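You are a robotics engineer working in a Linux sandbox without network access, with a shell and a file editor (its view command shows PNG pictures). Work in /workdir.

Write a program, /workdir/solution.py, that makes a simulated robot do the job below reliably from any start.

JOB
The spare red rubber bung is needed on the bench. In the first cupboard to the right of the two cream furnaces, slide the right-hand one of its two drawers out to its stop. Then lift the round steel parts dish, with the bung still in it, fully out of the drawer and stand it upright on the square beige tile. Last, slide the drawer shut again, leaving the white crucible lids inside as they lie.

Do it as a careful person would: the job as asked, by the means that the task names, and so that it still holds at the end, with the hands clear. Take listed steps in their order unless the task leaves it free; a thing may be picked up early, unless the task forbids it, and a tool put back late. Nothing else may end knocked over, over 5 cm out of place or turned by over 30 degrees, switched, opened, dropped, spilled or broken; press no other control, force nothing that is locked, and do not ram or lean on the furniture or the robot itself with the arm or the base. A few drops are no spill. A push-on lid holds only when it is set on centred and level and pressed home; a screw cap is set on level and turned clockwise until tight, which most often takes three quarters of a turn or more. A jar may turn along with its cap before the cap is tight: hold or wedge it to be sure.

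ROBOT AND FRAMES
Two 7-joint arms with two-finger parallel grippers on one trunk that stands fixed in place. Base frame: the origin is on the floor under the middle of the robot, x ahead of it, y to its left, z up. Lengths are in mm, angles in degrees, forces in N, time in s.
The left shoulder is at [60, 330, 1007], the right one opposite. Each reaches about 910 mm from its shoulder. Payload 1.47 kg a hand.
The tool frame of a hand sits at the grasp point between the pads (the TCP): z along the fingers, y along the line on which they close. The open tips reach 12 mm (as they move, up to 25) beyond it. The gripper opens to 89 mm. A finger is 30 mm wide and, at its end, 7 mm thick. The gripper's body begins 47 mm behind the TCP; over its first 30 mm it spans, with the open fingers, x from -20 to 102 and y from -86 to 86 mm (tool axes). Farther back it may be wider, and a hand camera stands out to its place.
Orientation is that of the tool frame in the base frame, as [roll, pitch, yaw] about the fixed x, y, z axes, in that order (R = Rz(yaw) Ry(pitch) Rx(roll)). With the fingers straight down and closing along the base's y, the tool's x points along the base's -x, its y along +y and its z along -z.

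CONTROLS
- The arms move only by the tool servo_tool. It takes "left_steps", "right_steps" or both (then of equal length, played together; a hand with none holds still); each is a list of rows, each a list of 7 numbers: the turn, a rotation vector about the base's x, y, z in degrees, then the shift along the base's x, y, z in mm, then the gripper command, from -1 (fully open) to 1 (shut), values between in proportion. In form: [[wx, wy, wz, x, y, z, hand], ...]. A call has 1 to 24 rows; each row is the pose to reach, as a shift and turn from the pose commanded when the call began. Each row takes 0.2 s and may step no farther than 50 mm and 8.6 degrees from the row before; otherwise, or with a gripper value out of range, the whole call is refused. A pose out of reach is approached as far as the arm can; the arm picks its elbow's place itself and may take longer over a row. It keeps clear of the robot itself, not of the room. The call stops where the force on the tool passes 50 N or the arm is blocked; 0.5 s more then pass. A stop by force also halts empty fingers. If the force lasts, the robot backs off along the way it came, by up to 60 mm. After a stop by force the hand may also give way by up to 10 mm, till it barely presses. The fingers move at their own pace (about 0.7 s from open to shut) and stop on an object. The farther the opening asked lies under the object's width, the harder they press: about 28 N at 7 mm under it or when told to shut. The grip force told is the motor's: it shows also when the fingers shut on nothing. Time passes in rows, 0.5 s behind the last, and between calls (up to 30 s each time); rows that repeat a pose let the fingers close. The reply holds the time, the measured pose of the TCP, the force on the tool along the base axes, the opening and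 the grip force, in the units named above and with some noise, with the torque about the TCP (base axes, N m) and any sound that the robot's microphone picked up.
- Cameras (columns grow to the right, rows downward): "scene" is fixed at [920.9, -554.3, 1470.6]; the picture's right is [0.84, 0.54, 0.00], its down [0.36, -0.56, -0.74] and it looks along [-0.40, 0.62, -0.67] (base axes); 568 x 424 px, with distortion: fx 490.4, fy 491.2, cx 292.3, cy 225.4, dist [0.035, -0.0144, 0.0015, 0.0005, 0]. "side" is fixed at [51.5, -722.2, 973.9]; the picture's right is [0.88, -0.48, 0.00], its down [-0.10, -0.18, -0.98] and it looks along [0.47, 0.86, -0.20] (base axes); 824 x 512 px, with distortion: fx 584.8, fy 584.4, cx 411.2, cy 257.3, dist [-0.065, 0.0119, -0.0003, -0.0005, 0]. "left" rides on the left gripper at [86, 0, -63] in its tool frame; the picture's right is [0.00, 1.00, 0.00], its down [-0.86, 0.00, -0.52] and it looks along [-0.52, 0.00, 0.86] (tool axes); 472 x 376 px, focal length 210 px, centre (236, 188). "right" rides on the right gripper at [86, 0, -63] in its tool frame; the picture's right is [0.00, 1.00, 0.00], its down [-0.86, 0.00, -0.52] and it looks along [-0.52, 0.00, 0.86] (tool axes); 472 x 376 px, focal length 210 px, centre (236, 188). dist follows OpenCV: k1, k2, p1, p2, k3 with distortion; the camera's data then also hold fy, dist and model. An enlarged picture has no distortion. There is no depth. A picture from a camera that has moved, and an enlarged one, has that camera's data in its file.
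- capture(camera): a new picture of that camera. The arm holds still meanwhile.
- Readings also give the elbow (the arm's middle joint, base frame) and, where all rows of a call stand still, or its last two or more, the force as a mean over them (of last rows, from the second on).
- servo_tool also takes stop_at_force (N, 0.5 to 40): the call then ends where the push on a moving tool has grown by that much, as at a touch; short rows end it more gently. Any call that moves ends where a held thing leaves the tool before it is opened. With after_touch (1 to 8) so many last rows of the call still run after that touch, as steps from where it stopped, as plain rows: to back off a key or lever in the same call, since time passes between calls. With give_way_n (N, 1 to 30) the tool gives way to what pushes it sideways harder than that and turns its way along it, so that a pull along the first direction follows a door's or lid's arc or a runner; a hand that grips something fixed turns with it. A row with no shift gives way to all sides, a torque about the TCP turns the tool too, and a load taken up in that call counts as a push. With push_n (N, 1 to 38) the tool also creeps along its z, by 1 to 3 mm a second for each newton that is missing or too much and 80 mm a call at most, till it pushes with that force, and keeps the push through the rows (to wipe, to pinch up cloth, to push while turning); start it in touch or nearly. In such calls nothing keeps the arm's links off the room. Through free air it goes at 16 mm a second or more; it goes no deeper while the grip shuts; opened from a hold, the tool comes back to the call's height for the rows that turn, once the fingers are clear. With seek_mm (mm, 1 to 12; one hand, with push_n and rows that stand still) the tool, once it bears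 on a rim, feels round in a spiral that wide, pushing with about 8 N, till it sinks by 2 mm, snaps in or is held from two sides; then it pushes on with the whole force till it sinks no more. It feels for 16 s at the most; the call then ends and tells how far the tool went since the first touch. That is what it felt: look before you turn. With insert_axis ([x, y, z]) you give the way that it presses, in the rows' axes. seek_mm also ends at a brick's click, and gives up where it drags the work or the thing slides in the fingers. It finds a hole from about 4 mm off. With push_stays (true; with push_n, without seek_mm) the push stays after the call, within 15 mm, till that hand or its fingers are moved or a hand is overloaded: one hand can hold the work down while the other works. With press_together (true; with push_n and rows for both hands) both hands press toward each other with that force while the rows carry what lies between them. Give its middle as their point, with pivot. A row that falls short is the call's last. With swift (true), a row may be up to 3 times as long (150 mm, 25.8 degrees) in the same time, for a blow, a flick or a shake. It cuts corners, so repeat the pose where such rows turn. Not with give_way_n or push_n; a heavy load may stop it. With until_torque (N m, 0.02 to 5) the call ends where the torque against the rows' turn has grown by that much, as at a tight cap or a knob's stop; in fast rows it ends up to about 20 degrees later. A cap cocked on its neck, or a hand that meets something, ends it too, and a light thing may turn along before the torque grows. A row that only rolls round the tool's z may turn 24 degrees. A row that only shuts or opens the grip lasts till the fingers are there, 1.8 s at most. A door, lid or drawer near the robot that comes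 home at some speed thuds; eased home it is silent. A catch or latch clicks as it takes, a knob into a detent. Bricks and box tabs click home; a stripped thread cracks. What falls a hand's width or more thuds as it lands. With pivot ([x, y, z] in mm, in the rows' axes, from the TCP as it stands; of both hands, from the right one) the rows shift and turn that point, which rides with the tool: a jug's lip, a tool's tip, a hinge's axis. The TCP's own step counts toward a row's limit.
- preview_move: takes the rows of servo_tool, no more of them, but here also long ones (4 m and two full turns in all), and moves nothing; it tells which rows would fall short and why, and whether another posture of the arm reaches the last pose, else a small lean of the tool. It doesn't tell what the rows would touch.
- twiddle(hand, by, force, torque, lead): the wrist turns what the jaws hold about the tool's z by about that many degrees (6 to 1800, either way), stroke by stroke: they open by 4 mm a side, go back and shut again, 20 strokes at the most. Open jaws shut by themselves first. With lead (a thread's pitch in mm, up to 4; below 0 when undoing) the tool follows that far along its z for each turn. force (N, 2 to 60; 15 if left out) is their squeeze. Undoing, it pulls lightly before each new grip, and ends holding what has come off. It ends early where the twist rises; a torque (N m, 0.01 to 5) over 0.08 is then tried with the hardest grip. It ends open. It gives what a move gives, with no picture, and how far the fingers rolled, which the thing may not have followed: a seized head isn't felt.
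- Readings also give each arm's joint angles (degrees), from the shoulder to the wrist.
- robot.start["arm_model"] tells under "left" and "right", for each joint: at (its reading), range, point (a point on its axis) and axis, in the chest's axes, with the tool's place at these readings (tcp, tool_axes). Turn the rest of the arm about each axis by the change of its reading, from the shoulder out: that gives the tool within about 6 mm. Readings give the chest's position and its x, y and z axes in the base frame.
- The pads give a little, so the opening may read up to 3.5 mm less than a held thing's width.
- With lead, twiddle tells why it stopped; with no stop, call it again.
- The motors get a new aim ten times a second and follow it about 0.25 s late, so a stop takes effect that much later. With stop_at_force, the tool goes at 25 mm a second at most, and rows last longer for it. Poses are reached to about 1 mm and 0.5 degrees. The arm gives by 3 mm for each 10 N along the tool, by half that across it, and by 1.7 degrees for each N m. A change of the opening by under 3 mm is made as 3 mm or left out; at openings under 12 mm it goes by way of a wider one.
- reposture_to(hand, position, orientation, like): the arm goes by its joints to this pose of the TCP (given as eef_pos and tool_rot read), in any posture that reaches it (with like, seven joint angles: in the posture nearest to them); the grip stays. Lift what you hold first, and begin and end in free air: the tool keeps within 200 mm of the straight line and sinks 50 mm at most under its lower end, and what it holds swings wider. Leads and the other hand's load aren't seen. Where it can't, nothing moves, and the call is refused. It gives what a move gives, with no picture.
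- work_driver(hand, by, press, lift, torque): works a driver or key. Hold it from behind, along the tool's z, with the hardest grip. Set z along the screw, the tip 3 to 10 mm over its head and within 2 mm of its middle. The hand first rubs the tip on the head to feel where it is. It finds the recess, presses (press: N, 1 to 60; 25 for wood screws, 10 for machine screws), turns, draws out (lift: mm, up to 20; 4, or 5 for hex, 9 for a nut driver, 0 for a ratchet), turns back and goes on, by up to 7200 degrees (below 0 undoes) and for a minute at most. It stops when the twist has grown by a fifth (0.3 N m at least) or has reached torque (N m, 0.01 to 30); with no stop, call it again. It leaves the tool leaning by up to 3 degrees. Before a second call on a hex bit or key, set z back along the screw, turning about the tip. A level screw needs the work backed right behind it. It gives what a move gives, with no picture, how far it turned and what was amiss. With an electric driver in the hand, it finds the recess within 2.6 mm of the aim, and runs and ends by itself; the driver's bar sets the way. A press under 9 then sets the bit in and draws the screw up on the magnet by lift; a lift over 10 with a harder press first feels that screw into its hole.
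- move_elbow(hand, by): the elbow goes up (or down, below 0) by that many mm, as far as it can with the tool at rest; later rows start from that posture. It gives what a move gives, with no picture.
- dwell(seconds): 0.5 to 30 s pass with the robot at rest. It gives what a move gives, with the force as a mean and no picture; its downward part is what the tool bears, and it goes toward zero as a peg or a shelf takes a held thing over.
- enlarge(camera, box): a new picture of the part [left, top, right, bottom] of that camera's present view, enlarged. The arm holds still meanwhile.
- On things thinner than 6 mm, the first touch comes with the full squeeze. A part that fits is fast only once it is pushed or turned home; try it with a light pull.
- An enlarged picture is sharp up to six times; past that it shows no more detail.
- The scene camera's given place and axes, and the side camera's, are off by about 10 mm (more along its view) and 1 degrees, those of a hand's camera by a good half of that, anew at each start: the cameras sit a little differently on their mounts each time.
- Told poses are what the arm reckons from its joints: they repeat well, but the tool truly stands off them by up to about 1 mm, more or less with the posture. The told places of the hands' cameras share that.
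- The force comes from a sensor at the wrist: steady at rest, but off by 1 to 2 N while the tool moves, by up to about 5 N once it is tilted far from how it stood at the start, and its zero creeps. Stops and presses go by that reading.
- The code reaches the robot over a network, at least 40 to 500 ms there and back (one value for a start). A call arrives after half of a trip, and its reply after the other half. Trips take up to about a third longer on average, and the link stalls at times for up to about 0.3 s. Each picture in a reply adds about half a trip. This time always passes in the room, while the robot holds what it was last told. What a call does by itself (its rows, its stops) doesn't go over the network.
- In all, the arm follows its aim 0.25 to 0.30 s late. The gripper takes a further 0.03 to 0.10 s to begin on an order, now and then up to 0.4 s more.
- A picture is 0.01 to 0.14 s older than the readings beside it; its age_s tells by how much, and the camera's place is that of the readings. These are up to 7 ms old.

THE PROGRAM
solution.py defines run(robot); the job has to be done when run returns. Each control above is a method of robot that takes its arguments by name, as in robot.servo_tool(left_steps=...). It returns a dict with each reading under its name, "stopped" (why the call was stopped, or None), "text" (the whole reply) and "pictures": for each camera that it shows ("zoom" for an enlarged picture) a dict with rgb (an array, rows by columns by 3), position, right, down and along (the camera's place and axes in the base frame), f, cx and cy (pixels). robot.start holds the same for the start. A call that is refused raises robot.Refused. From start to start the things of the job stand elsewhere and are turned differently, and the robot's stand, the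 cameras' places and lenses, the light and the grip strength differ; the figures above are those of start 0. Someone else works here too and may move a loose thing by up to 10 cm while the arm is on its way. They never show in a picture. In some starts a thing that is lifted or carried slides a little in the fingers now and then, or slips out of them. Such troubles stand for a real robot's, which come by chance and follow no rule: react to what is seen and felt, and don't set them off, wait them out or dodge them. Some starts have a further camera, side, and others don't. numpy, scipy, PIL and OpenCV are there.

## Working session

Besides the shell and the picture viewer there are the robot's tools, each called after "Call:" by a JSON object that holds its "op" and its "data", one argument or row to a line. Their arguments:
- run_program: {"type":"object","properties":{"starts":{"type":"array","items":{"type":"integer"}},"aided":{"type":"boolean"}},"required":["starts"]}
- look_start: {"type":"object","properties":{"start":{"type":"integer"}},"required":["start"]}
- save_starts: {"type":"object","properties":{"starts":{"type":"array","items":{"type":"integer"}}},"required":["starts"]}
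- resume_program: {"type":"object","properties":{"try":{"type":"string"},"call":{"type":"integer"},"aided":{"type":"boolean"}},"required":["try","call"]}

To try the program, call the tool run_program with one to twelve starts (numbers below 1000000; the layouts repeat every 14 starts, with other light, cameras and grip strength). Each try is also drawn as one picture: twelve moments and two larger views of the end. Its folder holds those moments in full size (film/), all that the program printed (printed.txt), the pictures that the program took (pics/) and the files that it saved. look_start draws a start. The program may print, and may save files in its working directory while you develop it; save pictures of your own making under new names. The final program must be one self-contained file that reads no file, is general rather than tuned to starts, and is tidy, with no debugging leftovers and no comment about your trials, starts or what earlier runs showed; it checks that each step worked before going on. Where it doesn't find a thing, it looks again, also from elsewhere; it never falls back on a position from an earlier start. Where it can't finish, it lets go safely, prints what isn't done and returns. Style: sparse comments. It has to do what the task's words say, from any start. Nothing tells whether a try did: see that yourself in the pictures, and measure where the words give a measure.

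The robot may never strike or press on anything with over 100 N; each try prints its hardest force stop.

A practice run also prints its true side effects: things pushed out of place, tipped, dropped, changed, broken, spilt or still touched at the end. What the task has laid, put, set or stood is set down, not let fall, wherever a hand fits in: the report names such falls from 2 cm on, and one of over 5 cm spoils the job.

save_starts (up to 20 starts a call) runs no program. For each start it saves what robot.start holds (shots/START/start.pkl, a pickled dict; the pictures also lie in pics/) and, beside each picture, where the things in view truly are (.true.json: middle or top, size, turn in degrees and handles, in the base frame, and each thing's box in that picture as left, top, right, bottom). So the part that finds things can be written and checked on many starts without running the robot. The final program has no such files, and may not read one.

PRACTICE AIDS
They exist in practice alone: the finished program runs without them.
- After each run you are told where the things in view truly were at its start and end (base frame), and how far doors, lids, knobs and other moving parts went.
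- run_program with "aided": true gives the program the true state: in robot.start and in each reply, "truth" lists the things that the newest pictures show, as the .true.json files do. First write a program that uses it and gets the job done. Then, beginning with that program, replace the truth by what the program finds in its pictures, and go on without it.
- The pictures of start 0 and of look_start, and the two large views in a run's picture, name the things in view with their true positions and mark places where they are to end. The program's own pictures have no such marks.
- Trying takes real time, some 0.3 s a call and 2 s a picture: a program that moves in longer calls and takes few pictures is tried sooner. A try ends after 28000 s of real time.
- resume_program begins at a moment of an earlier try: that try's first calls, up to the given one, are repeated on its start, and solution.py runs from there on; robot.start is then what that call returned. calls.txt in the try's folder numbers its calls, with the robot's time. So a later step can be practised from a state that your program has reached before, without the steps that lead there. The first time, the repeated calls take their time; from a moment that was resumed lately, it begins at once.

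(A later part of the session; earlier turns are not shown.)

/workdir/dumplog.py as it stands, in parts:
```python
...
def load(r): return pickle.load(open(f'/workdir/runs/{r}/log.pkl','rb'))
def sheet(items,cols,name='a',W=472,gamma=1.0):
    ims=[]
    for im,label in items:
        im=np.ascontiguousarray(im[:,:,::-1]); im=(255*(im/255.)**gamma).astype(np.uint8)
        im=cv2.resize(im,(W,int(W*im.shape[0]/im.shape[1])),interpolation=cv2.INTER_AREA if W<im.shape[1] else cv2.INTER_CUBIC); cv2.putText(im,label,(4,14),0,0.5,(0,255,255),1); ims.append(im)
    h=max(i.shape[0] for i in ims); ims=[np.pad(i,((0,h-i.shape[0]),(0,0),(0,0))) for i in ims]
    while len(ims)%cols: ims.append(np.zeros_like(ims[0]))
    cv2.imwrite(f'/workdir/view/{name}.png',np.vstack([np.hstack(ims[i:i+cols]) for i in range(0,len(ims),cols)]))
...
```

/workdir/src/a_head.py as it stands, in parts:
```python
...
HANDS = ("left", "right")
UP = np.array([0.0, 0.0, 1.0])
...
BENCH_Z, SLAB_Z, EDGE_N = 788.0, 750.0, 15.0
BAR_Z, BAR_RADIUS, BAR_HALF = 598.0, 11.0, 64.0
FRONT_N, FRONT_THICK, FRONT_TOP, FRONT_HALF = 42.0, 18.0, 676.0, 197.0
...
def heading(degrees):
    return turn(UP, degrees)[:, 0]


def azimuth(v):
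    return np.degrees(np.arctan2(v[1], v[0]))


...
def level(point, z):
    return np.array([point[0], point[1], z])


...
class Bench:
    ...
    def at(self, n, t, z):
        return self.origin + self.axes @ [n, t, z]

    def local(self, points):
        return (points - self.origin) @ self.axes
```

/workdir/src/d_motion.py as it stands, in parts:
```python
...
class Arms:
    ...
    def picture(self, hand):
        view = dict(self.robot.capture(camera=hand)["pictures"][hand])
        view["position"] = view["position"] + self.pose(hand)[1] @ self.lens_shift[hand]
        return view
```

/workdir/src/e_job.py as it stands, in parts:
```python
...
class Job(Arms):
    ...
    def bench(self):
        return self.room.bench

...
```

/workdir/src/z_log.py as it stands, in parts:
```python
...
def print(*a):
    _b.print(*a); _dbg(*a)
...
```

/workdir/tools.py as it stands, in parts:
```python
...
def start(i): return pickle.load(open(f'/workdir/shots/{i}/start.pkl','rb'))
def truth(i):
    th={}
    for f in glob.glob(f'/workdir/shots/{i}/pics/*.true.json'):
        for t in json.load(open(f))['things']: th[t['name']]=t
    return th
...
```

```bash
cd /workdir && cat src/y_aided.py src/z_log.py tools.py dumplog.py offl.py; ls; ls runs shots/0 shots/0/pics
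```

```text
def _thing(truth, name):
    return next((x for x in truth if name in x['name']), None)
def _survey(self):
    tr = self.robot.start['truth']; d = _thing(tr, 'right drawer')
    self.room = Room(Bench(d['handles'][0], azimuth(-np.array(d['axis']))), -3000)
    for hand, swing in (('left', 45), ('left', 0), ('right', 0)):
        if self.survey_pose(hand, swing): self.picture(hand)
    self.room.furnace_t = 600
    self.tile = level(_thing(tr, 'tile')['centre'], TILE_Z)
def _find_bar(self):
    self.picture(self.hand); d = _thing(self.truth, 'right drawer'); self.out = d['now']
    return np.array(d['handles'][0])
def _find_dish(self, z):
    self.picture(self.hand); return level(_thing(self.truth, 'dish')['centre'], z)
Job.survey, Job.find_bar, Job.find_dish = _survey, _find_bar, _find_dish


# ======== development logging
import pickle as _pickle
np.set_printoptions(precision=1, suppress=True, linewidth=200)
_LOG = []
import builtins as _b
_DBG = open('debug.txt', 'w')
def _dbg(*a):
    _b.print(*a, file=_DBG, flush=True)
def print(*a):
    _b.print(*a); _dbg(*a)
_send, _picture, _ranked = Arms.send, Arms.picture, Arms.ranked
def _send2(self, hand, motions, **o):
    ok = _send(self, hand, motions, **o); s = self.state
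    extra = s['text'].split('chest axes')[1].split('\n', 1)[1:] if 'chest axes' in s['text'] else ''
    _dbg(' ', s['t'], hand[0], len(motions), o or '', s[hand + '_eef_pos'], 'F', s[hand + '_wrist_force'], 'w', s[hand + '_width'], s[hand + '_grasp_force'],
          'q', np.round(s[hand + '_joint angles']).astype(int), (s['stopped'] or '').split('): ')[-1][:60], [k + ':' + str(v) for k, v in s.items() if 'sound' in k or 'heard' in k] or '', [e for e in ''.join(extra).split('\n') if e and not e.startswith('stopped')] or '')
    return ok
def _picture2(self, hand):
    r = self.robot.capture(camera=hand)
    self.truth = r.get('truth')
    view = dict(r['pictures'][hand])
    import inspect
    _LOG.append(dict(view=dict(view), hand=hand, pose=self.pose(hand), width=self.width(hand), truth=self.truth, t=r.get('t'), out=self.out,
                     who=[f.function for f in inspect.stack()[1:4]], lens=self.lens_shift[hand].copy(),
                     bench=None if self.room is None else (self.room.bench.origin, self.room.bench.facing)))
    _dbg('  PIC', len(_LOG) - 1, _LOG[-1]['who'], [(x['name'][-4:], x['centre'], x['tilt']) for x in (self.truth or []) if x['name'][-4:] in ('dish', 'bung', 'tile')] or '')
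    view["position"] = view["position"] + self.pose(hand)[1] @ self.lens_shift[hand]
    return view
def _ranked2(self, hand, routes, opening, outs=None):
    f = _ranked(self, hand, routes, opening, outs)
    _dbg('  PLAN', hand, len(routes), '->', len(f), ('gap %.0f margin %.0f q %s' % (f[0].gap, f[0].margin, np.round(f[0].q))) if f else '')
    return f
Arms.send, Arms.picture, Arms.ranked = _send2, _picture2, _ranked2
_run = run
def run(robot):
    try:
        _run(robot)
    finally:
        _pickle.dump(dict(log=_LOG, start=robot.start), open('log.pkl', 'wb'))
import pickle, json, glob, numpy as np, cv2
from scipy.spatial.transform import Rotation as Ro
np.set_printoptions(precision=2,suppress=True,linewidth=160)
def start(i): return pickle.load(open(f'/workdir/shots/{i}/start.pkl','rb'))
def truth(i):
    th={}
    for f in glob.glob(f'/workdir/shots/{i}/pics/*.true.json'):
        for t in json.load(open(f))['things']: th[t['name']]=t
    return th
def loadpic(path):
    p=json.load(open(path.replace('.png','.json')))
    for k in('position','right','down','along'): p[k]=np.array(p[k],float)
    p['rgb']=cv2.imread(path)[:,:,::-1].copy()
    return p
def proj(p,X):
    X=np.asarray(X,float); d=X-p['position']
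    z=d@p['along']; x=d@p['right']/z; y=d@p['down']/z
    if 'dist' in p:
        k1,k2,p1,p2,k3=p['dist']; r2=x*x+y*y; g=1+k1*r2+k2*r2**2+k3*r2**3
        x,y=x*g+2*p1*x*y+p2*(r2+2*x*x), y*g+p1*(r2+2*y*y)+2*p2*x*y
    return np.stack([p['cx']+p['f']*x,p['cy']+p.get('fy',p['f'])*y],-1)
def ray(p,uv):
    uv=np.asarray(uv,float).reshape(-1,1,2)
    K=np.array([[p['f'],0,p['cx']],[0,p.get('fy',p['f']),p['cy']],[0,0,1]])
    n=cv2.undistortPoints(uv,K,np.array(p.get('dist',np.zeros(5)),float)).reshape(-1,2)
    return n[:,:1]*p['right']+n[:,1:]*p['down']+p['along']
def onz(p,uv,z):
    r=ray(p,uv); return p['position']+r*((z-p['position'][2])/r[:,2])[:,None]
def ortho(p,O,a,b,w,h,s=1.0):
    u,v=np.meshgrid(np.arange(w)*s,np.arange(h)*s)
    X=np.asarray(O,float)+u[...,None]*np.asarray(a,float)+v[...,None]*np.asarray(b,float)
    uv=proj(p,X).astype(np.float32)
    uv[((X-p['position'])@p['along'])<1]=-10
    return cv2.remap(p['rgb'],uv[...,0],uv[...,1],cv2.INTER_LINEAR)
def save(name,im): cv2.imwrite('/workdir/view/'+name+'.png',np.ascontiguousarray(im[:,:,::-1]))
import sys,pickle,cv2,numpy as np
def load(r): return pickle.load(open(f'/workdir/runs/{r}/log.pkl','rb'))
def sheet(items,cols,name='a',W=472,gamma=1.0):
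    ims=[]
    for im,label in items:
        im=np.ascontiguousarray(im[:,:,::-1]); im=(255*(im/255.)**gamma).astype(np.uint8)
        im=cv2.resize(im,(W,int(W*im.shape[0]/im.shape[1])),interpolation=cv2.INTER_AREA if W<im.shape[1] else cv2.INTER_CUBIC); cv2.putText(im,label,(4,14),0,0.5,(0,255,255),1); ims.append(im)
    h=max(i.shape[0] for i in ims); ims=[np.pad(i,((0,h-i.shape[0]),(0,0),(0,0))) for i in ims]
    while len(ims)%cols: ims.append(np.zeros_like(ims[0]))
    cv2.imwrite(f'/workdir/view/{name}.png',np.vstack([np.hstack(ims[i:i+cols]) for i in range(0,len(ims),cols)]))
if __name__=='__main__':
    items=[]
    for a in sys.argv[3:]:
        r,ks=a.split(':'); L=load(r)['log']
        for k in ks.split(','): items.append((L[int(k)]['view']['rgb'],f'{r} {k}'))
    sheet(items,int(sys.argv[1]),W=int(sys.argv[2]))
import sys,time; sys.path.insert(0,'/workdir')
from tools import start,truth
exec(open('/workdir/src/a_head.py').read()+open('/workdir/src/b_plan.py').read())
np.set_printoptions(precision=0,suppress=True,linewidth=170)
def setup(i):
    s=start(i); th=truth(i); d=th['right furnace right drawer']
    bench=Bench(d['handles'][0],azimuth(-np.array(d['axis'])))
    return s,bench,Room(bench,600),{h:Chain(s,h) for h in HANDS},{h:np.array(s[h+'_joint angles']) for h in HANDS},np.array(th['cooling tile']['centre'])
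def transit(pose,target,z,spin):
    p,R=pose
    a=level(p,max(p[2],z)); b=level(target[0],max(z,target[0][2]))
    return [(a,R@turn(UP,spin)),(b,target[1])]
def pinch(az,lean,side):
    o=heading(az); z0=-UP*np.cos(np.radians(DISH_SLOPE))-o*np.sin(np.radians(DISH_SLOPE))
    nrm=o*np.cos(np.radians(DISH_SLOPE))-UP*np.sin(np.radians(DISH_SLOPE))
    R=turn(nrm,lean)@tool_axes(z0,nrm*side)
    depth=25*np.cos(np.radians(lean))+15*abs(np.sin(np.radians(lean)))
    return o*(DISH_RADIUS-3)+UP*DISH_HEIGHT+z0*(23-depth),R
if __name__=='__main__':
  for i in [0,1,3,5,6,10,11,12,13]:
    s,bench,room,ch,q,tile=setup(i); print('== layout',i)
    other=(np.array([[0,0,5000.]]),np.array([1.]))
    for h in HANDS:
        t0=time.time()
        p,R=ch[h].forward(q[h][None])[:2]; pose=(p[0],R[0])
        routes=[]
        for a,b,side,spin in itertools.product((45,55),(-40,-20,0,20,40),(1,-1),(0,100,-100)):
            d=turn(bench.t,a)@bench.n; y=np.cross(d,bench.t)*side; z=turn(y*side,b)@d; R=tool_axes(z,y); H=bench.at(0,0,BAR_Z)
            look=(H-110*z,R); end=H-bench.n*HANDOVER
            routes.append(Route(transit(pose,(look[0]-bench.n*60,R),880,spin)+[look,(H,R),(end,R),(end-50*z,R)],abs(b)/8,a=a,b=b,side=side,spin=spin))
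        c=rehearse(ch[h],q[h],routes,room,other,42,[0,0,0,0,0,HANDOVER,HANDOVER]); k=np.argmin(c); r=routes[k]
        if np.isfinite(c[k]): print(h,'handle n',np.isfinite(c).sum(),'cost %.0f'%c[k],r.a,r.b,r.side,r.spin,'gap %.0f margin %.0f'%(r.gap,r.margin),r.q); q1=r.q; pose1=r.poses[-1]
        else: print(h,'handle none'); q1=q[h]; pose1=pose
        routes=[]
        for t,b,side,spin in itertools.product((-120,-60,0,60,120),(-30,0,30),(1,-1),(0,100,-100)):
            R=turn(bench.n,b)@tool_axes(-UP,bench.n*side); P=bench.at(51-HANDOVER,t,678); E=bench.at(51-TRAVEL-5,t,678)
            routes.append(Route(transit(pose1,(P,R),780,spin)+[(P,R),(E,R),(E+UP*80,R)],abs(b)/8+abs(t)/40,t=t,b=b,side=side,spin=spin))
        c=rehearse(ch[h],q1,routes,room,other,45,[HANDOVER]*4+[TRAVEL]*2); k=np.argmin(c); r=routes[k]
        if np.isfinite(c[k]): print(h,'front n',np.isfinite(c).sum(),'cost %.0f'%c[k],r.t,r.b,r.side,r.spin,'gap %.0f margin %.0f'%(r.gap,r.margin),r.q); q1=r.q; pose1=r.poses[-1]
        else: print(h,'front none')
        if apart(tile,ch[h].shoulder)>930: continue
        for dn,dt in [(169,-89),(169,89),(169,0),(260,-89),(260,89)]:
            D=bench.at(dn-TRAVEL,dt,FLOOR_Z); T=level(tile,TILE_Z); back=azimuth(ch[h].shoulder-T)
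            routes=[]
            for lean,side,az,daz,spin in itertools.product((0,25,-25,45,-45),(1,-1),range(0,360,30),(0,),(0,100,-100)):
                g,R=pinch(az,lean,side)
                if lean and R[2,0]<0: continue
                v=(g-247*R[:,2]); rot=back-azimuth(v)+daz; Z=turn(UP,rot); g2,R2=Z@g,Z@R
                routes.append(Route(transit(pose1,(D+g,R),860,spin)+[(D+g,R),(level(D+g,880),R),(T+g2+UP*46,R2),(T+g2,R2)],abs(lean)/5,lean=lean,side=side,az=az,spin=spin))
            c=rehearse(ch[h],q1,routes,room,other,25,[TRAVEL]*7); k=np.argmin(c); r=routes[k]
            if np.isfinite(c[k]): print('   ',h,'dish',dn,dt,'n',np.isfinite(c).sum(),'cost %.0f'%c[k],r.lean,r.side,(r.az-bench.facing)%360//1,r.spin,'gap %.0f margin %.0f'%(r.gap,r.margin),r.q)
            else: print('   ',h,'dish',dn,dt,'none')
        print('    time %.1f'%(time.time()-t0))
dumplog.py
offl.py
pics
runs
shots
solution.py
src
start0
tile.py
tools.py
view
xcore.py
runs:
002_start13
003_start13
004_start13
005_start1
006_start0
006_start12
006_start2
006_start3
006_start5
006_start6

shots/0:
pics
start.pkl

shots/0/pics:
000_left.json
000_left.png
000_left.true.json
000_right.json
000_right.png
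000_right.true.json
000_scene.json
000_scene.png
000_scene.true.json
000_side.json
000_side.png
000_side.true.json
```

```bash
cd /workdir && python3 - <<'E'
from tools import *
from dumplog import sheet
items=[]
for i in [0,1,3,5,6,10,12,13]:
    s=start(i)
    for c in ('scene','left','right'):
        items.append((s['pictures'][c]['rgb'],f'{i} {c}'))
sheet(items,6,W=330)
for i in range(20): print(i, list(start(i)['pictures']), start(i)['left_eef_pos'], start(i)['right_eef_pos'])
E
```

```text
0 ['scene', 'right', 'left', 'side'] [474.4, 238.5, 994.4] [425.6, -182.0, 1050.8]
1 ['scene', 'right', 'left', 'side'] [435.9, 156.2, 1016.6] [418.7, -196.5, 1077.6]
2 ['scene', 'right', 'left', 'side'] [366.5, 138.4, 1079.9] [506.7, -230.6, 980.2]
3 ['scene', 'right', 'left', 'side'] [365.5, 467.5, 1086.0] [462.1, 25.0, 1029.2]
4 ['scene', 'right', 'left', 'side'] [420.7, 193.9, 1050.3] [475.6, -242.9, 1017.6]
5 ['scene', 'right', 'left', 'side'] [398.1, 234.8, 1066.1] [441.5, -138.6, 1044.9]
6 ['scene', 'right', 'left', 'side'] [462.4, -15.6, 1054.0] [374.8, -530.6, 1086.2]
7 ['scene', 'right', 'left', 'side'] [422.7, 190.0, 1081.5] [426.9, -178.4, 1068.2]
8 ['scene', 'right', 'left', 'side'] [410.1, 214.1, 1086.2] [585.4, -233.0, 994.4]
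9 ['scene', 'right', 'left', 'side'] [418.1, 198.6, 1082.8] [419.8, -194.5, 1030.9]
10 ['scene', 'right', 'left', 'side'] [400.9, 231.0, 1050.4] [372.4, -120.6, 1074.4]
11 ['scene', 'right', 'left', 'side'] [415.5, 205.3, 1056.0] [442.7, -134.4, 982.0]
12 ['scene', 'right', 'left', 'side'] [543.2, 293.6, 1003.0] [383.3, -79.3, 1064.2]
13 ['scene', 'right', 'left', 'side'] [411.4, 212.5, 1024.4] [375.7, -111.1, 1071.5]
14 ['scene', 'right', 'left', 'side'] [421.9, 189.6, 1015.8] [576.4, -282.9, 979.7]
15 ['scene', 'right', 'left', 'side'] [370.9, 125.4, 1070.7] [422.2, -191.0, 1074.1]
16 ['scene', 'right', 'left', 'side'] [358.3, 157.4, 1085.9] [431.1, -168.3, 1058.5]
17 ['scene', 'right', 'left', 'side'] [360.8, 503.5, 1083.8] [463.2, 3.3, 988.2]
18 ['scene', 'right', 'left', 'side'] [435.0, 155.7, 1039.0] [443.1, -136.4, 986.9]
19 ['scene', 'right', 'left', 'side'] [559.7, 336.0, 989.5] [604.1, -264.6, 980.1]
```

View /workdir/view/a.png

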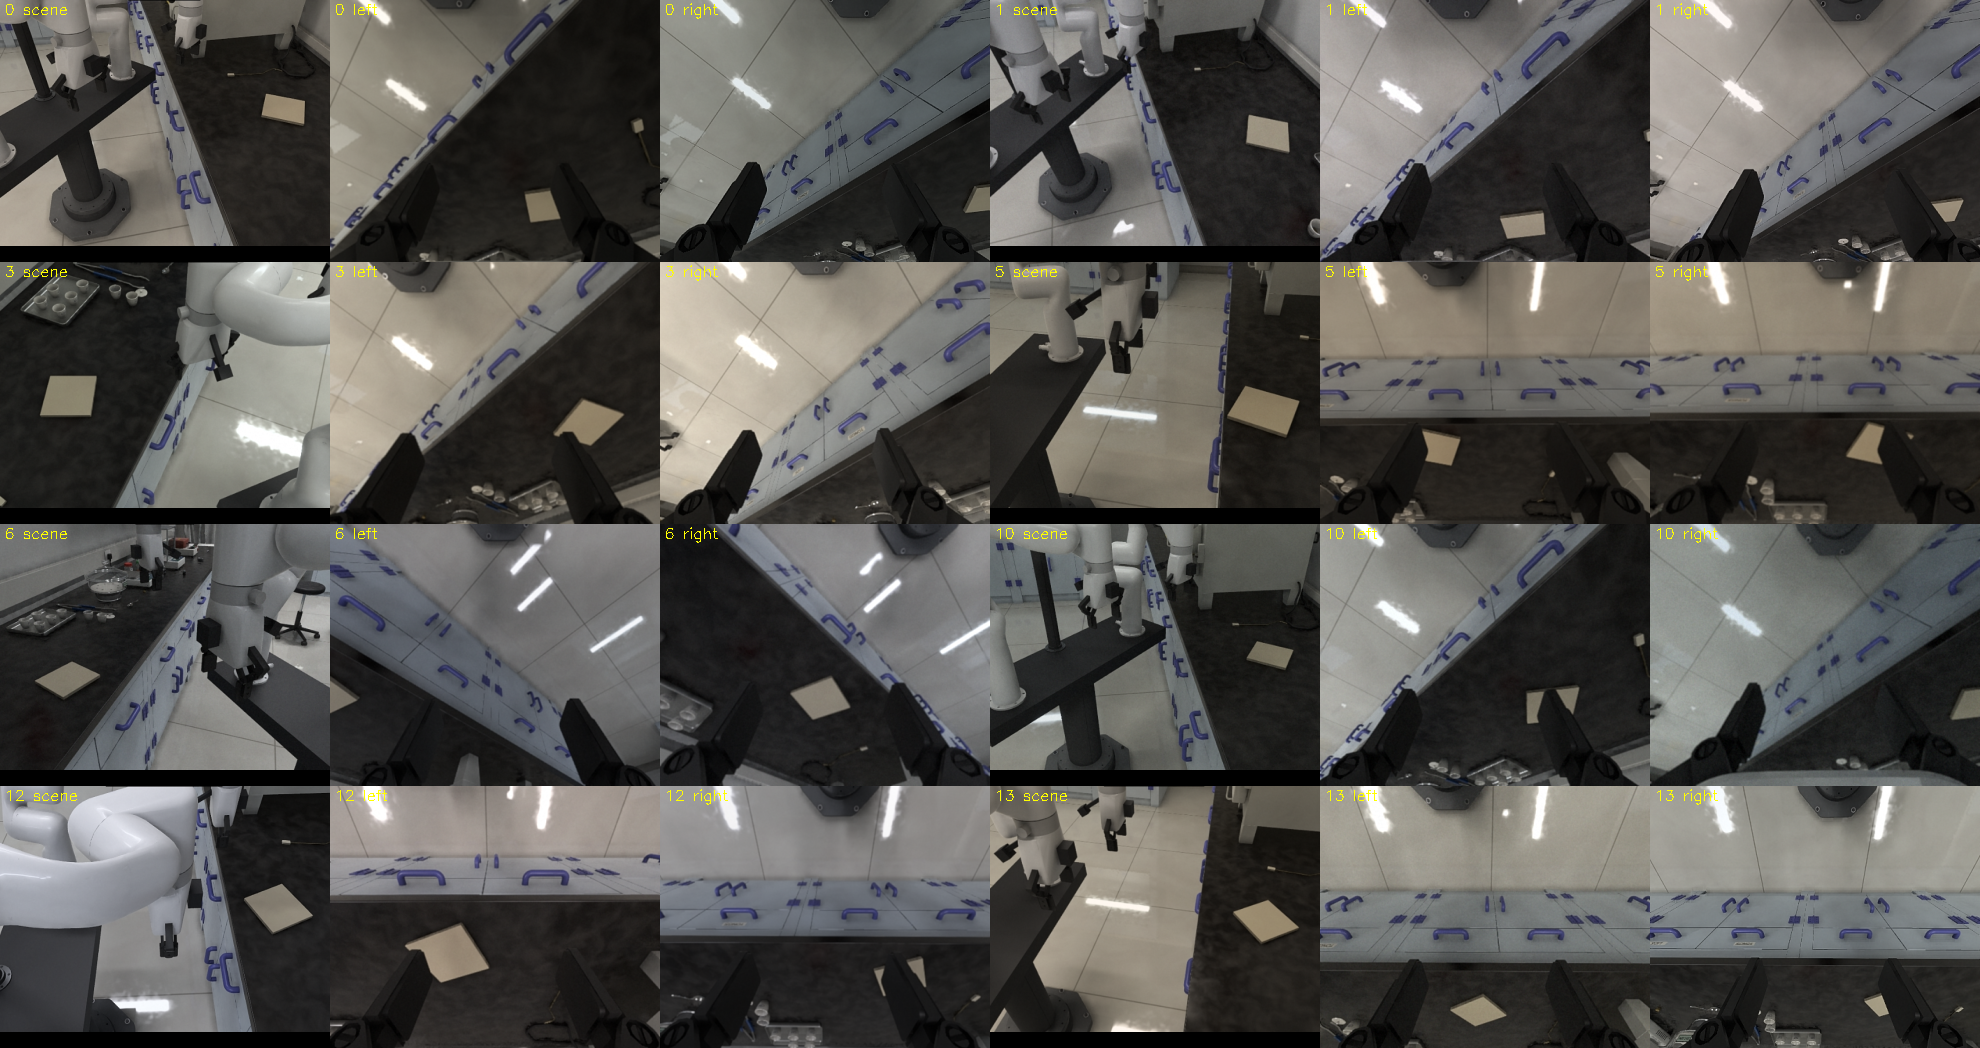

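View /workdir/start0/pics/000_scene.png

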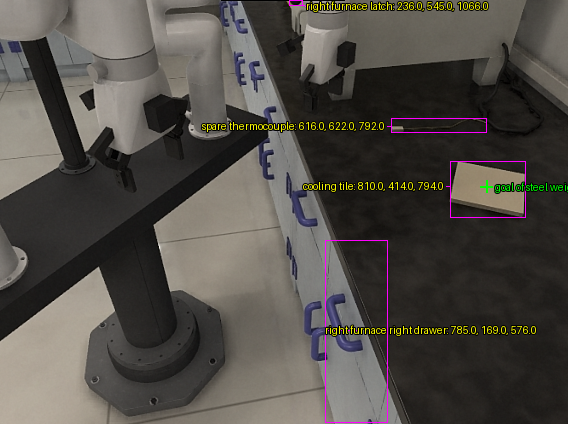

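```bash
cd /workdir && python3 - <<'E'
from tools import *
from dumplog import *
items=[]
for r in ['006_start0','006_start3','006_start5','006_start6','005_start1','006_start2']:
    L=load(r)['log']
    print(r,[(k,e['who'][0][-8:],e['hand'][0],round(e['width'])) for k,e in enumerate(L)])
    ks=[k for k,e in enumerate(L) if 'bar' in e['who'][0]]
    for k in [ks[0],ks[1],ks[2],ks[-1]]: items.append((L[k]['view']['rgb'],f'{r} {k}'))
sheet(items[:16],4,W=472)
E
```

```text
006_start0 [(0, '_survey', 'l', 89), (1, '_survey', 'l', 89), (2, 'find_bar', 'l', 42), (3, 'find_bar', 'l', 42), (4, 'ind_dish', 'l', 89), (5, 'ind_dish', 'l', 22), (6, 'ove_dish', 'l', 8), (7, 'ove_dish', 'l', 8), (8, 'ove_dish', 'l', 7), (9, 'ove_dish', 'l', 4), (10, 'ove_dish', 'l', 4), (11, 'ove_dish', 'l', 22), (12, 'find_bar', 'l', 42), (13, 'find_bar', 'l', 42), (14, 'find_bar', 'l', 42)]
006_start3 [(0, 'find_bar', 'l', 42), (1, 'find_bar', 'l', 42), (2, 'ind_dish', 'l', 88), (3, 'ind_dish', 'l', 20), (4, 'ove_dish', 'l', 7), (5, 'ove_dish', 'l', 6), (6, 'ove_dish', 'l', 6), (7, 'ove_dish', 'l', 5), (8, 'ove_dish', 'l', 5), (9, 'ove_dish', 'l', 20), (10, 'find_bar', 'l', 42), (11, 'find_bar', 'l', 42), (12, 'find_bar', 'l', 42)]
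006_start5 [(0, '_survey', 'l', 89), (1, '_survey', 'l', 89), (2, '_survey', 'r', 89), (3, 'find_bar', 'l', 42), (4, 'find_bar', 'l', 42), (5, 'ind_dish', 'l', 89), (6, 'ind_dish', 'l', 22), (7, 'ove_dish', 'l', 7), (8, 'ove_dish', 'l', 6), (9, 'ove_dish', 'l', 6), (10, 'ove_dish', 'l', 6), (11, 'ove_dish', 'l', 6), (12, 'ove_dish', 'l', 22), (13, 'find_bar', 'l', 42), (14, 'find_bar', 'l', 42), (15, 'find_bar', 'l', 42)]
006_start6 [(0, '_survey', 'l', 89), (1, '_survey', 'r', 89), (2, 'find_bar', 'r', 42), (3, 'find_bar', 'r', 42), (4, 'ind_dish', 'r', 88), (5, 'ind_dish', 'r', 20), (6, 'ove_dish', 'r', 7), (7, 'ove_dish', 'r', 6), (8, 'ove_dish', 'r', 6), (9, 'ove_dish', 'r', 6), (10, 'ove_dish', 'r', 6), (11, 'ove_dish', 'r', 20), (12, 'find_bar', 'r', 42), (13, 'find_bar', 'r', 42), (14, 'find_bar', 'r', 42)]
005_start1 [(0, '_survey', 'l', 89), (1, '_survey', 'l', 89), (2, 'find_bar', 'l', 42), (3, 'find_bar', 'l', 42), (4, 'ind_dish', 'l', 89), (5, 'ind_dish', 'l', 24), (6, 'ove_dish', 'l', 9), (7, 'ove_dish', 'l', 9), (8, 'ove_dish', 'l', 9), (9, 'ove_dish', 'l', 8), (10, 'ove_dish', 'l', 8), (11, 'ove_dish', 'l', 23), (12, 'find_bar', 'l', 42), (13, 'find_bar', 'l', 42), (14, 'find_bar', 'l', 42)]
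006_start2 [(0, '_survey', 'l', 89), (1, '_survey', 'l', 89), (2, 'find_bar', 'l', 42), (3, 'find_bar', 'l', 42), (4, 'ind_dish', 'l', 88), (5, 'ind_dish', 'l', 22), (6, 'ove_dish', 'l', 8), (7, 'ove_dish', 'l', 8), (8, 'ove_dish', 'l', 8), (9, 'ove_dish', 'l', 8), (10, 'ove_dish', 'l', 8), (11, 'ove_dish', 'l', 22), (12, 'find_bar', 'l', 42), (13, 'find_bar', 'l', 42), (14, 'find_bar', 'l', 42)]
```

View /workdir/view/a.png

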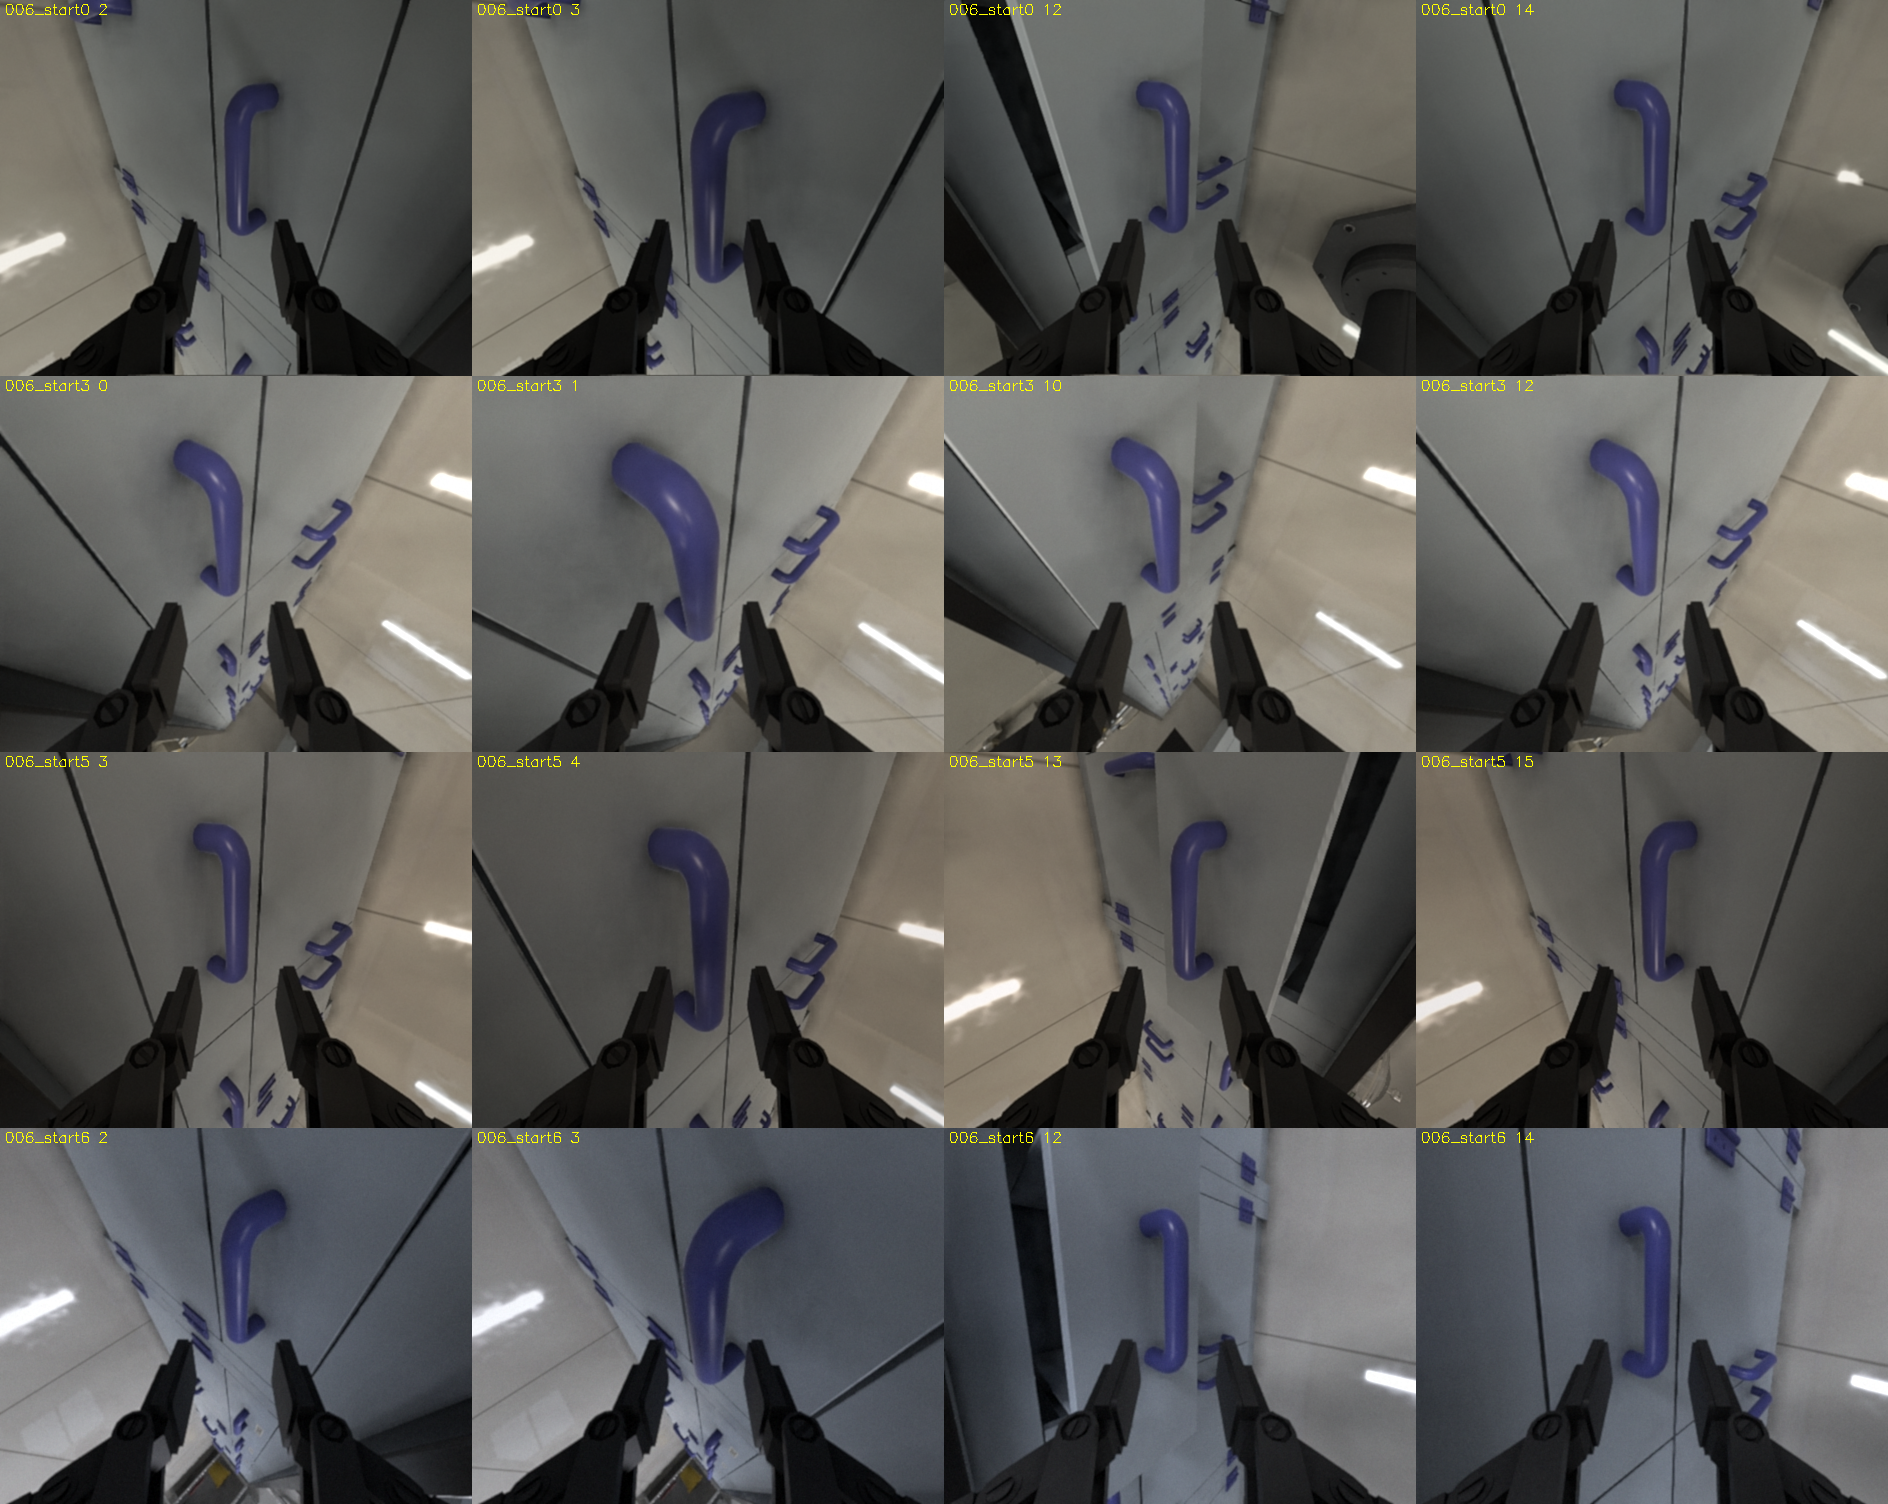

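```bash
cd /workdir && cat > src/c_vision.py <<'E'


# ---------------------------------------------------------------- seeing

def project(view, points):
    d = np.asarray(points, float) - view["position"]
    depth = np.maximum(d @ view["along"], 1e-3)
    return np.stack([view["cx"] + view["f"] * (d @ view["right"]) / depth,
                     view["cy"] + view["f"] * (d @ view["down"]) / depth], -1)


def rays(view, pixels):
    xy = (np.asarray(pixels, float) - [view["cx"], view["cy"]]) / view["f"]
    d = xy[..., :1] * view["right"] + xy[..., 1:] * view["down"] + view["along"]
    return d / np.linalg.norm(d, axis=-1, keepdims=True)


def on_level(view, pixels, z):
    d = rays(view, pixels)
    return view["position"] + d * (z - view["position"][2]) / np.minimum(d[..., 2:], -1e-3)


def sample(view, image, points):
    """The image's values where these points are seen; NaN outside the picture."""
    uv = project(view, points)
    return ndimage.map_coordinates(image, [uv[..., 1], uv[..., 0]], order=1, cval=np.nan)


def log_colours(view, blur=0.7):
    return np.log(cv2.GaussianBlur(view["rgb"].astype(np.float32), (0, 0), blur) + 8)


def brightness(view, blur=0.7):
    return log_colours(view, blur).mean(-1)


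def blobs(mask, least):
    count, labels, stats, _ = cv2.connectedComponentsWithStats(mask.astype(np.uint8))
    order = 1 + np.argsort(-stats[1:, cv2.CC_STAT_AREA])
    return [labels == k for k in order if stats[k, cv2.CC_STAT_AREA] >= least]


def pixels_of(mask):
    return np.argwhere(mask)[:, ::-1].astype(float)


def outline(mask):
    """The points between the pixels of a mask and their neighbours outside it."""
    mask = ndimage.binary_fill_holes(mask)
    return np.vstack([pixels_of(mask[:, 1:] != mask[:, :-1]) + [0.5, 0],
                      pixels_of(mask[1:] != mask[:-1]) + [0, 0.5]])


def find_bench(views):
    """The bench, from the line where its dark slab hides the bright fronts and floor."""
    facings, offsets = np.arange(-100, 101, 1.5), np.arange(150, 1000, 6.0)
    along = np.arange(-900, 901, 15.0)
    score = np.zeros((len(facings), len(offsets)))
    for view in views:
        light = brightness(view, 1.2)
        light = np.minimum(light, np.percentile(light, 60))
        for k, facing in enumerate(facings):
            points = (offsets[:, None, None] * heading(facing) + along[:, None] * heading(facing + 90))
            seen = sample(view, light, points + SLAB_Z * UP)
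            before = ndimage.minimum_filter1d(np.nan_to_num(seen, nan=0), 3, 0, origin=1)
            behind = ndimage.maximum_filter1d(np.nan_to_num(seen, nan=9), 8, 0, origin=-4)
            score[k, 1:-1] += np.clip(before[:-2] - behind[2:], 0, 0.5).sum(1)
    k, j = np.unravel_index(score.argmax(), score.shape)
    if score[k, j] < 5:
        return None
    return Bench((offsets[j] - EDGE_N) * heading(facings[k]), facings[k])


def purple_mask(view):
    colours = log_colours(view)
    purple = colours[..., 2] - colours[..., 1]
    light = colours.mean(-1)
    return purple - np.median(purple[light > np.median(light)]) > 0.3


def handle_curve():
    angle = np.radians(np.arange(0, 91, 10))
    bend = np.column_stack([BEND - BEND * np.cos(angle), BAR_HALF - BEND + BEND * np.sin(angle)])
    half = np.vstack([np.column_stack([np.zeros(12), np.linspace(1.5, BAR_HALF - BEND - 3, 12)]), bend,
                      np.column_stack([np.linspace(BEND + 3, FRONT_N, 5), np.full(5, BAR_HALF)])])
    return np.column_stack([np.vstack([half, half * [1, -1]]), np.full(2 * len(half), BAR_Z)])


def fit_handle(view, blob, guess):
    """The frame of the handle whose outline the blob has, and how far the two differ (px)."""
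    curve, sight = handle_curve(), rays(view, outline(blob))

    def misfit(x):
        d = Bench(x, x[2]).at(*curve.T) - view["position"]
        depth = sight @ d.T
        gap = np.sqrt(np.maximum((d * d).sum(1) - depth ** 2, 0))
        edge = ((gap - BAR_RADIUS) / depth).min(1) * view["f"]
        return np.r_[edge, (x[2] - guess.facing) / 0.5]

    fit = least_squares(misfit, [*guess.origin[:2], guess.facing], loss="soft_l1", f_scale=0.7)
    return Bench(fit.x, fit.x[2]), np.percentile(np.abs(fit.fun), 75)


def find_handles(view, bench, out=0.0, within=45.0):
    """The middles of the drawer handles that a view shows whole."""
    found = []
    for blob in blobs(purple_mask(view), 60):
        points = bench.local(on_level(view, pixels_of(blob), BAR_Z))
        lo, hi = points.min(0), points.max(0)
        if 135 < hi[1] - lo[1] < 215 and hi[0] - lo[0] < 90 and abs(lo[0] + BAR_RADIUS + out) < within:
            guess = Bench(bench.at(lo[0] + BAR_RADIUS, (lo[1] + hi[1]) / 2, 0), bench.facing)
            handle, misfit = fit_handle(view, blob, guess)
            if misfit < 2:
                found.append(level(handle.origin, BAR_Z))
    return found
E
python3 - <<'E'
import re
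s=open('/workdir/src/a_head.py').read()
s=s.replace("BAR_Z, BAR_RADIUS, BAR_HALF = 598.0, 11.0, 64.0","BAR_Z, BAR_RADIUS, BAR_HALF, BEND = 598.0, 11.0, 64.0, 24.0")
s=s.replace("        return self.origin + self.axes @ [n, t, z]","        return self.origin + np.stack(np.broadcast_arrays(n, t, z), -1) @ self.axes.T")
open('/workdir/src/a_head.py','w').write(s)
E
cat > dev.py <<'E'
import sys,time,pickle; sys.path.insert(0,'/workdir')
from tools import start,truth,save
from dumplog import load,sheet
exec(''.join(open('/workdir/src/'+f).read() for f in ('a_head.py','b_plan.py','c_vision.py')))
np.set_printoptions(precision=1,suppress=True,linewidth=190)
def thing(tr,name): return next((x for x in (tr or []) if name in x['name']),None)
def true_bench(i):
    d=truth(i%14)['right furnace right drawer']
    return Bench(d['handles'][0],azimuth(-np.array(d['axis'])))
E
python3 - <<'E'
from dev import *
for i in range(20):
    s=start(i); tb=true_bench(i); vs=[s['pictures'][h] for h in HANDS]
    t0=time.time(); b=find_bench(vs); t1=time.time()
    print(i,'facing %.1f / %.1f'%(b.facing,tb.facing),'n err %.0f'%b.local(tb.origin)[0],'%.1fs'%(t1-t0),[[tuple(np.round(tb.local(p)[:2]).astype(int).tolist()) for p in find_handles(v,b)] for v in vs])
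E
```

```text
0 facing 44.0 / 45.0 n err 7 0.2s [[(-1, 393), (-1, -1), (-11, -890), (-1, -495), (-10, -293)], [(-10, 3), (-17, -488)]]
1 facing 45.5 / 45.0 n err 1 0.2s [[(1, 396), (2, 1), (-36, -308), (8, -868), (8, -490)], [(2, 9), (6, -493)]]
2 facing 45.5 / 45.0 n err 1 0.2s [[(-1, 400), (-1, 1)], [(0, -4), (-1, -515), (-1, -923)]]
3 facing 45.5 / 45.0 n err 13 0.2s [[(-12, -2), (-11, -513)], [(-16, -10), (-10, -503), (-5, -896)]]
4 facing 45.5 / 45.0 n err -5 0.2s [[(7, 391), (7, -12), (10, -520), (-29, -330), (19, -1452)], [(9, -14), (17, -514)]]
5 facing 0.5 / -0.0 n err 12 0.2s [[(-10, 2), (-12, 397)], [(-5, 2), (-3, -499), (-7, 401)]]
6 facing -46.0 / -45.0 n err 1 0.2s [[(6, 13), (8, 412), (12, 928), (14, 1348)], [(-3, 916), (-29, 675)]]
7 facing 44.0 / 45.0 n err -5 0.2s [[(4, 394), (-1, -11), (-4, -519), (-37, -342), (-10, -923), (-15, -1444)], [(-6, -5), (8, -512), (17, -929)]]
8 facing 44.0 / 45.0 n err 7 0.2s [[(-4, 390), (-9, -7), (-13, -508), (-39, -331)], [(-12, -16), (-10, -501)]]
9 facing 45.5 / 45.0 n err 1 0.2s [[(-13, 400), (-13, 1)], [(0, 3), (-1, -500), (-3, -896)]]
10 facing 45.5 / 45.0 n err 8 0.2s [[(-4, 394), (-9, -3), (-12, -499), (-39, -337), (-23, -1372)], [(-6, 5), (0, -487)]]
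11 facing -1.0 / -0.0 n err -1 0.2s [[(1, 404), (2, 1)], [(5, 384), (-2, -495), (2, -4)]]
12 facing 0.5 / -0.0 n err 4 0.2s [[(-6, 393)], [(5, 400), (0, -505), (3, -2)]]
13 facing -1.0 / -0.0 n err -6 0.2s [[(9, 404), (8, 3), (8, -500)], [(4, 409), (0, -485), (0, -873), (2, 10)]]
14 facing 45.5 / 45.0 n err 7 0.2s [[(-9, 399), (-9, -8)], [(-1, 4), (-5, -492), (-9, -876)]]
15 facing 45.5 / 45.0 n err 7 0.2s [[(-8, 385), (-8, -10)], [(1, 9), (0, -493)]]
16 facing 45.5 / 45.0 n err 1 0.2s [[(-3, 388), (-2, -6), (-1, -898)], [(1, 10), (2, -485)]]
17 facing 44.0 / 45.0 n err 12 0.2s [[(-7, 5)], [(-8, -501), (-5, -889)]]
18 facing 44.0 / 45.0 n err 13 0.2s [[(-6, 406), (-8, -1)], [(-16, 4), (-17, -487)]]
19 facing 0.5 / -0.0 n err 6 0.2s [[(-6, -10), (-6, 390)], [(-5, 13), (-6, -493)]]
```

```bash
cd /workdir && cat > calib.py <<'E'
from dev import *
runs=['006_start0','006_start3','006_start5','006_start6','005_start1','006_start2','006_start12']
data=[]
for r in runs:
    L=load(r)['log']; i=int(r.split('start')[1]); tb=true_bench(i); obs=[]
    for e in L:
        if 'bar' not in e['who'][0]: continue
        d=thing(e['truth'],'right drawer'); H=np.array(d['handles'][0]); v=e['view']
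        uv=project(v,H); m=purple_mask(v)
        b=min(blobs(m,500),key=lambda b:np.linalg.norm(pixels_of(b)-uv,axis=1).min())
        if e['out']>20 and r=='006_start6': continue
        obs.append((e,H,outline(b)[::3]))
    data.append((r,tb,obs))
def mounted(e,x):
    v=dict(e['view']); R=e['pose'][1]; Q=R@Rotation.from_rotvec(x[3:6],degrees=True).as_matrix()@R.T
    v['position']=v['position']+R@x[:3]
    for k in ('right','down','along'): v[k]=Q@v[k]
    return v
def res(x):
    global BEND,BAR_HALF
    import dev
    dev.BEND,dev.BAR_HALF,rad,dz,dn=x[:5]; out=[]
    curve=dev.handle_curve()+[dn,0,dz]
    for k,(r,tb,obs) in enumerate(data):
        c=x[5+6*k:11+6*k]
        for e,H,px in obs:
            v=mounted(e,c); s=rays(v,px); d=Bench(H,tb.facing).at(*curve.T)-v['position']; depth=s@d.T
            gap=np.sqrt(np.maximum((d*d).sum(1)-depth**2,0)); out.append(((gap-rad)/depth).min(1)*v['f'])
        out.append(c[3:]/0.3)
    return np.concatenate(out)
if __name__=='__main__':
    f=least_squares(res,np.r_[24,64,11,0,0,np.zeros(6*len(data))],loss='soft_l1',f_scale=0.7)
    np.set_printoptions(precision=2)
    print(f.x[:5],np.percentile(abs(f.fun),[50,75,95]))
    for k,(r,_,o) in enumerate(data): print(r,len(o),f.x[5+6*k:11+6*k], o[0][0]['view']['f'],o[0][0]['view']['cx'],o[0][0]['view']['cy'])
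    pickle.dump({r:f.x[5+6*k:11+6*k] for k,(r,_,o) in enumerate(data)},open('view/mounts.pkl','wb'))
    sheet([(o[0][0]['view']['rgb'][190:330,130:340],r) for r,_,o in data[:6]],3,W=630,gamma=0.6)
E
time python3 calib.py
```

```text
[19.15 70.19 10.63  1.66 -0.8 ] [0.63 1.29 3.14]
006_start0 5 [ 11.37  -0.63 -14.2    0.07  -0.67  -0.46] 209.9 236.0 188.0
006_start3 5 [ 5.41  2.49  1.62 -0.66 -1.6  -1.14] 209.9 236.0 188.0
006_start5 5 [ 5.73 -1.85 -8.48 -0.51 -1.53  0.99] 209.9 236.0 188.0
006_start6 3 [  0.65   3.91 -12.45   0.56  -0.21   0.9 ] 209.9 236.0 188.0
005_start1 5 [ 11.93  -1.31 -15.33   0.03  -0.66   0.57] 209.9 236.0 188.0
006_start2 5 [ 2.73  2.24 -5.38  0.4  -0.73 -0.12] 209.9 236.0 188.0
006_start12 2 [ 1.45 -0.74 -4.86 -0.66 -0.52  0.25] 209.9 236.0 188.0
real	0m3.822s
user	0m6.241s
sys	0m0.160s
```

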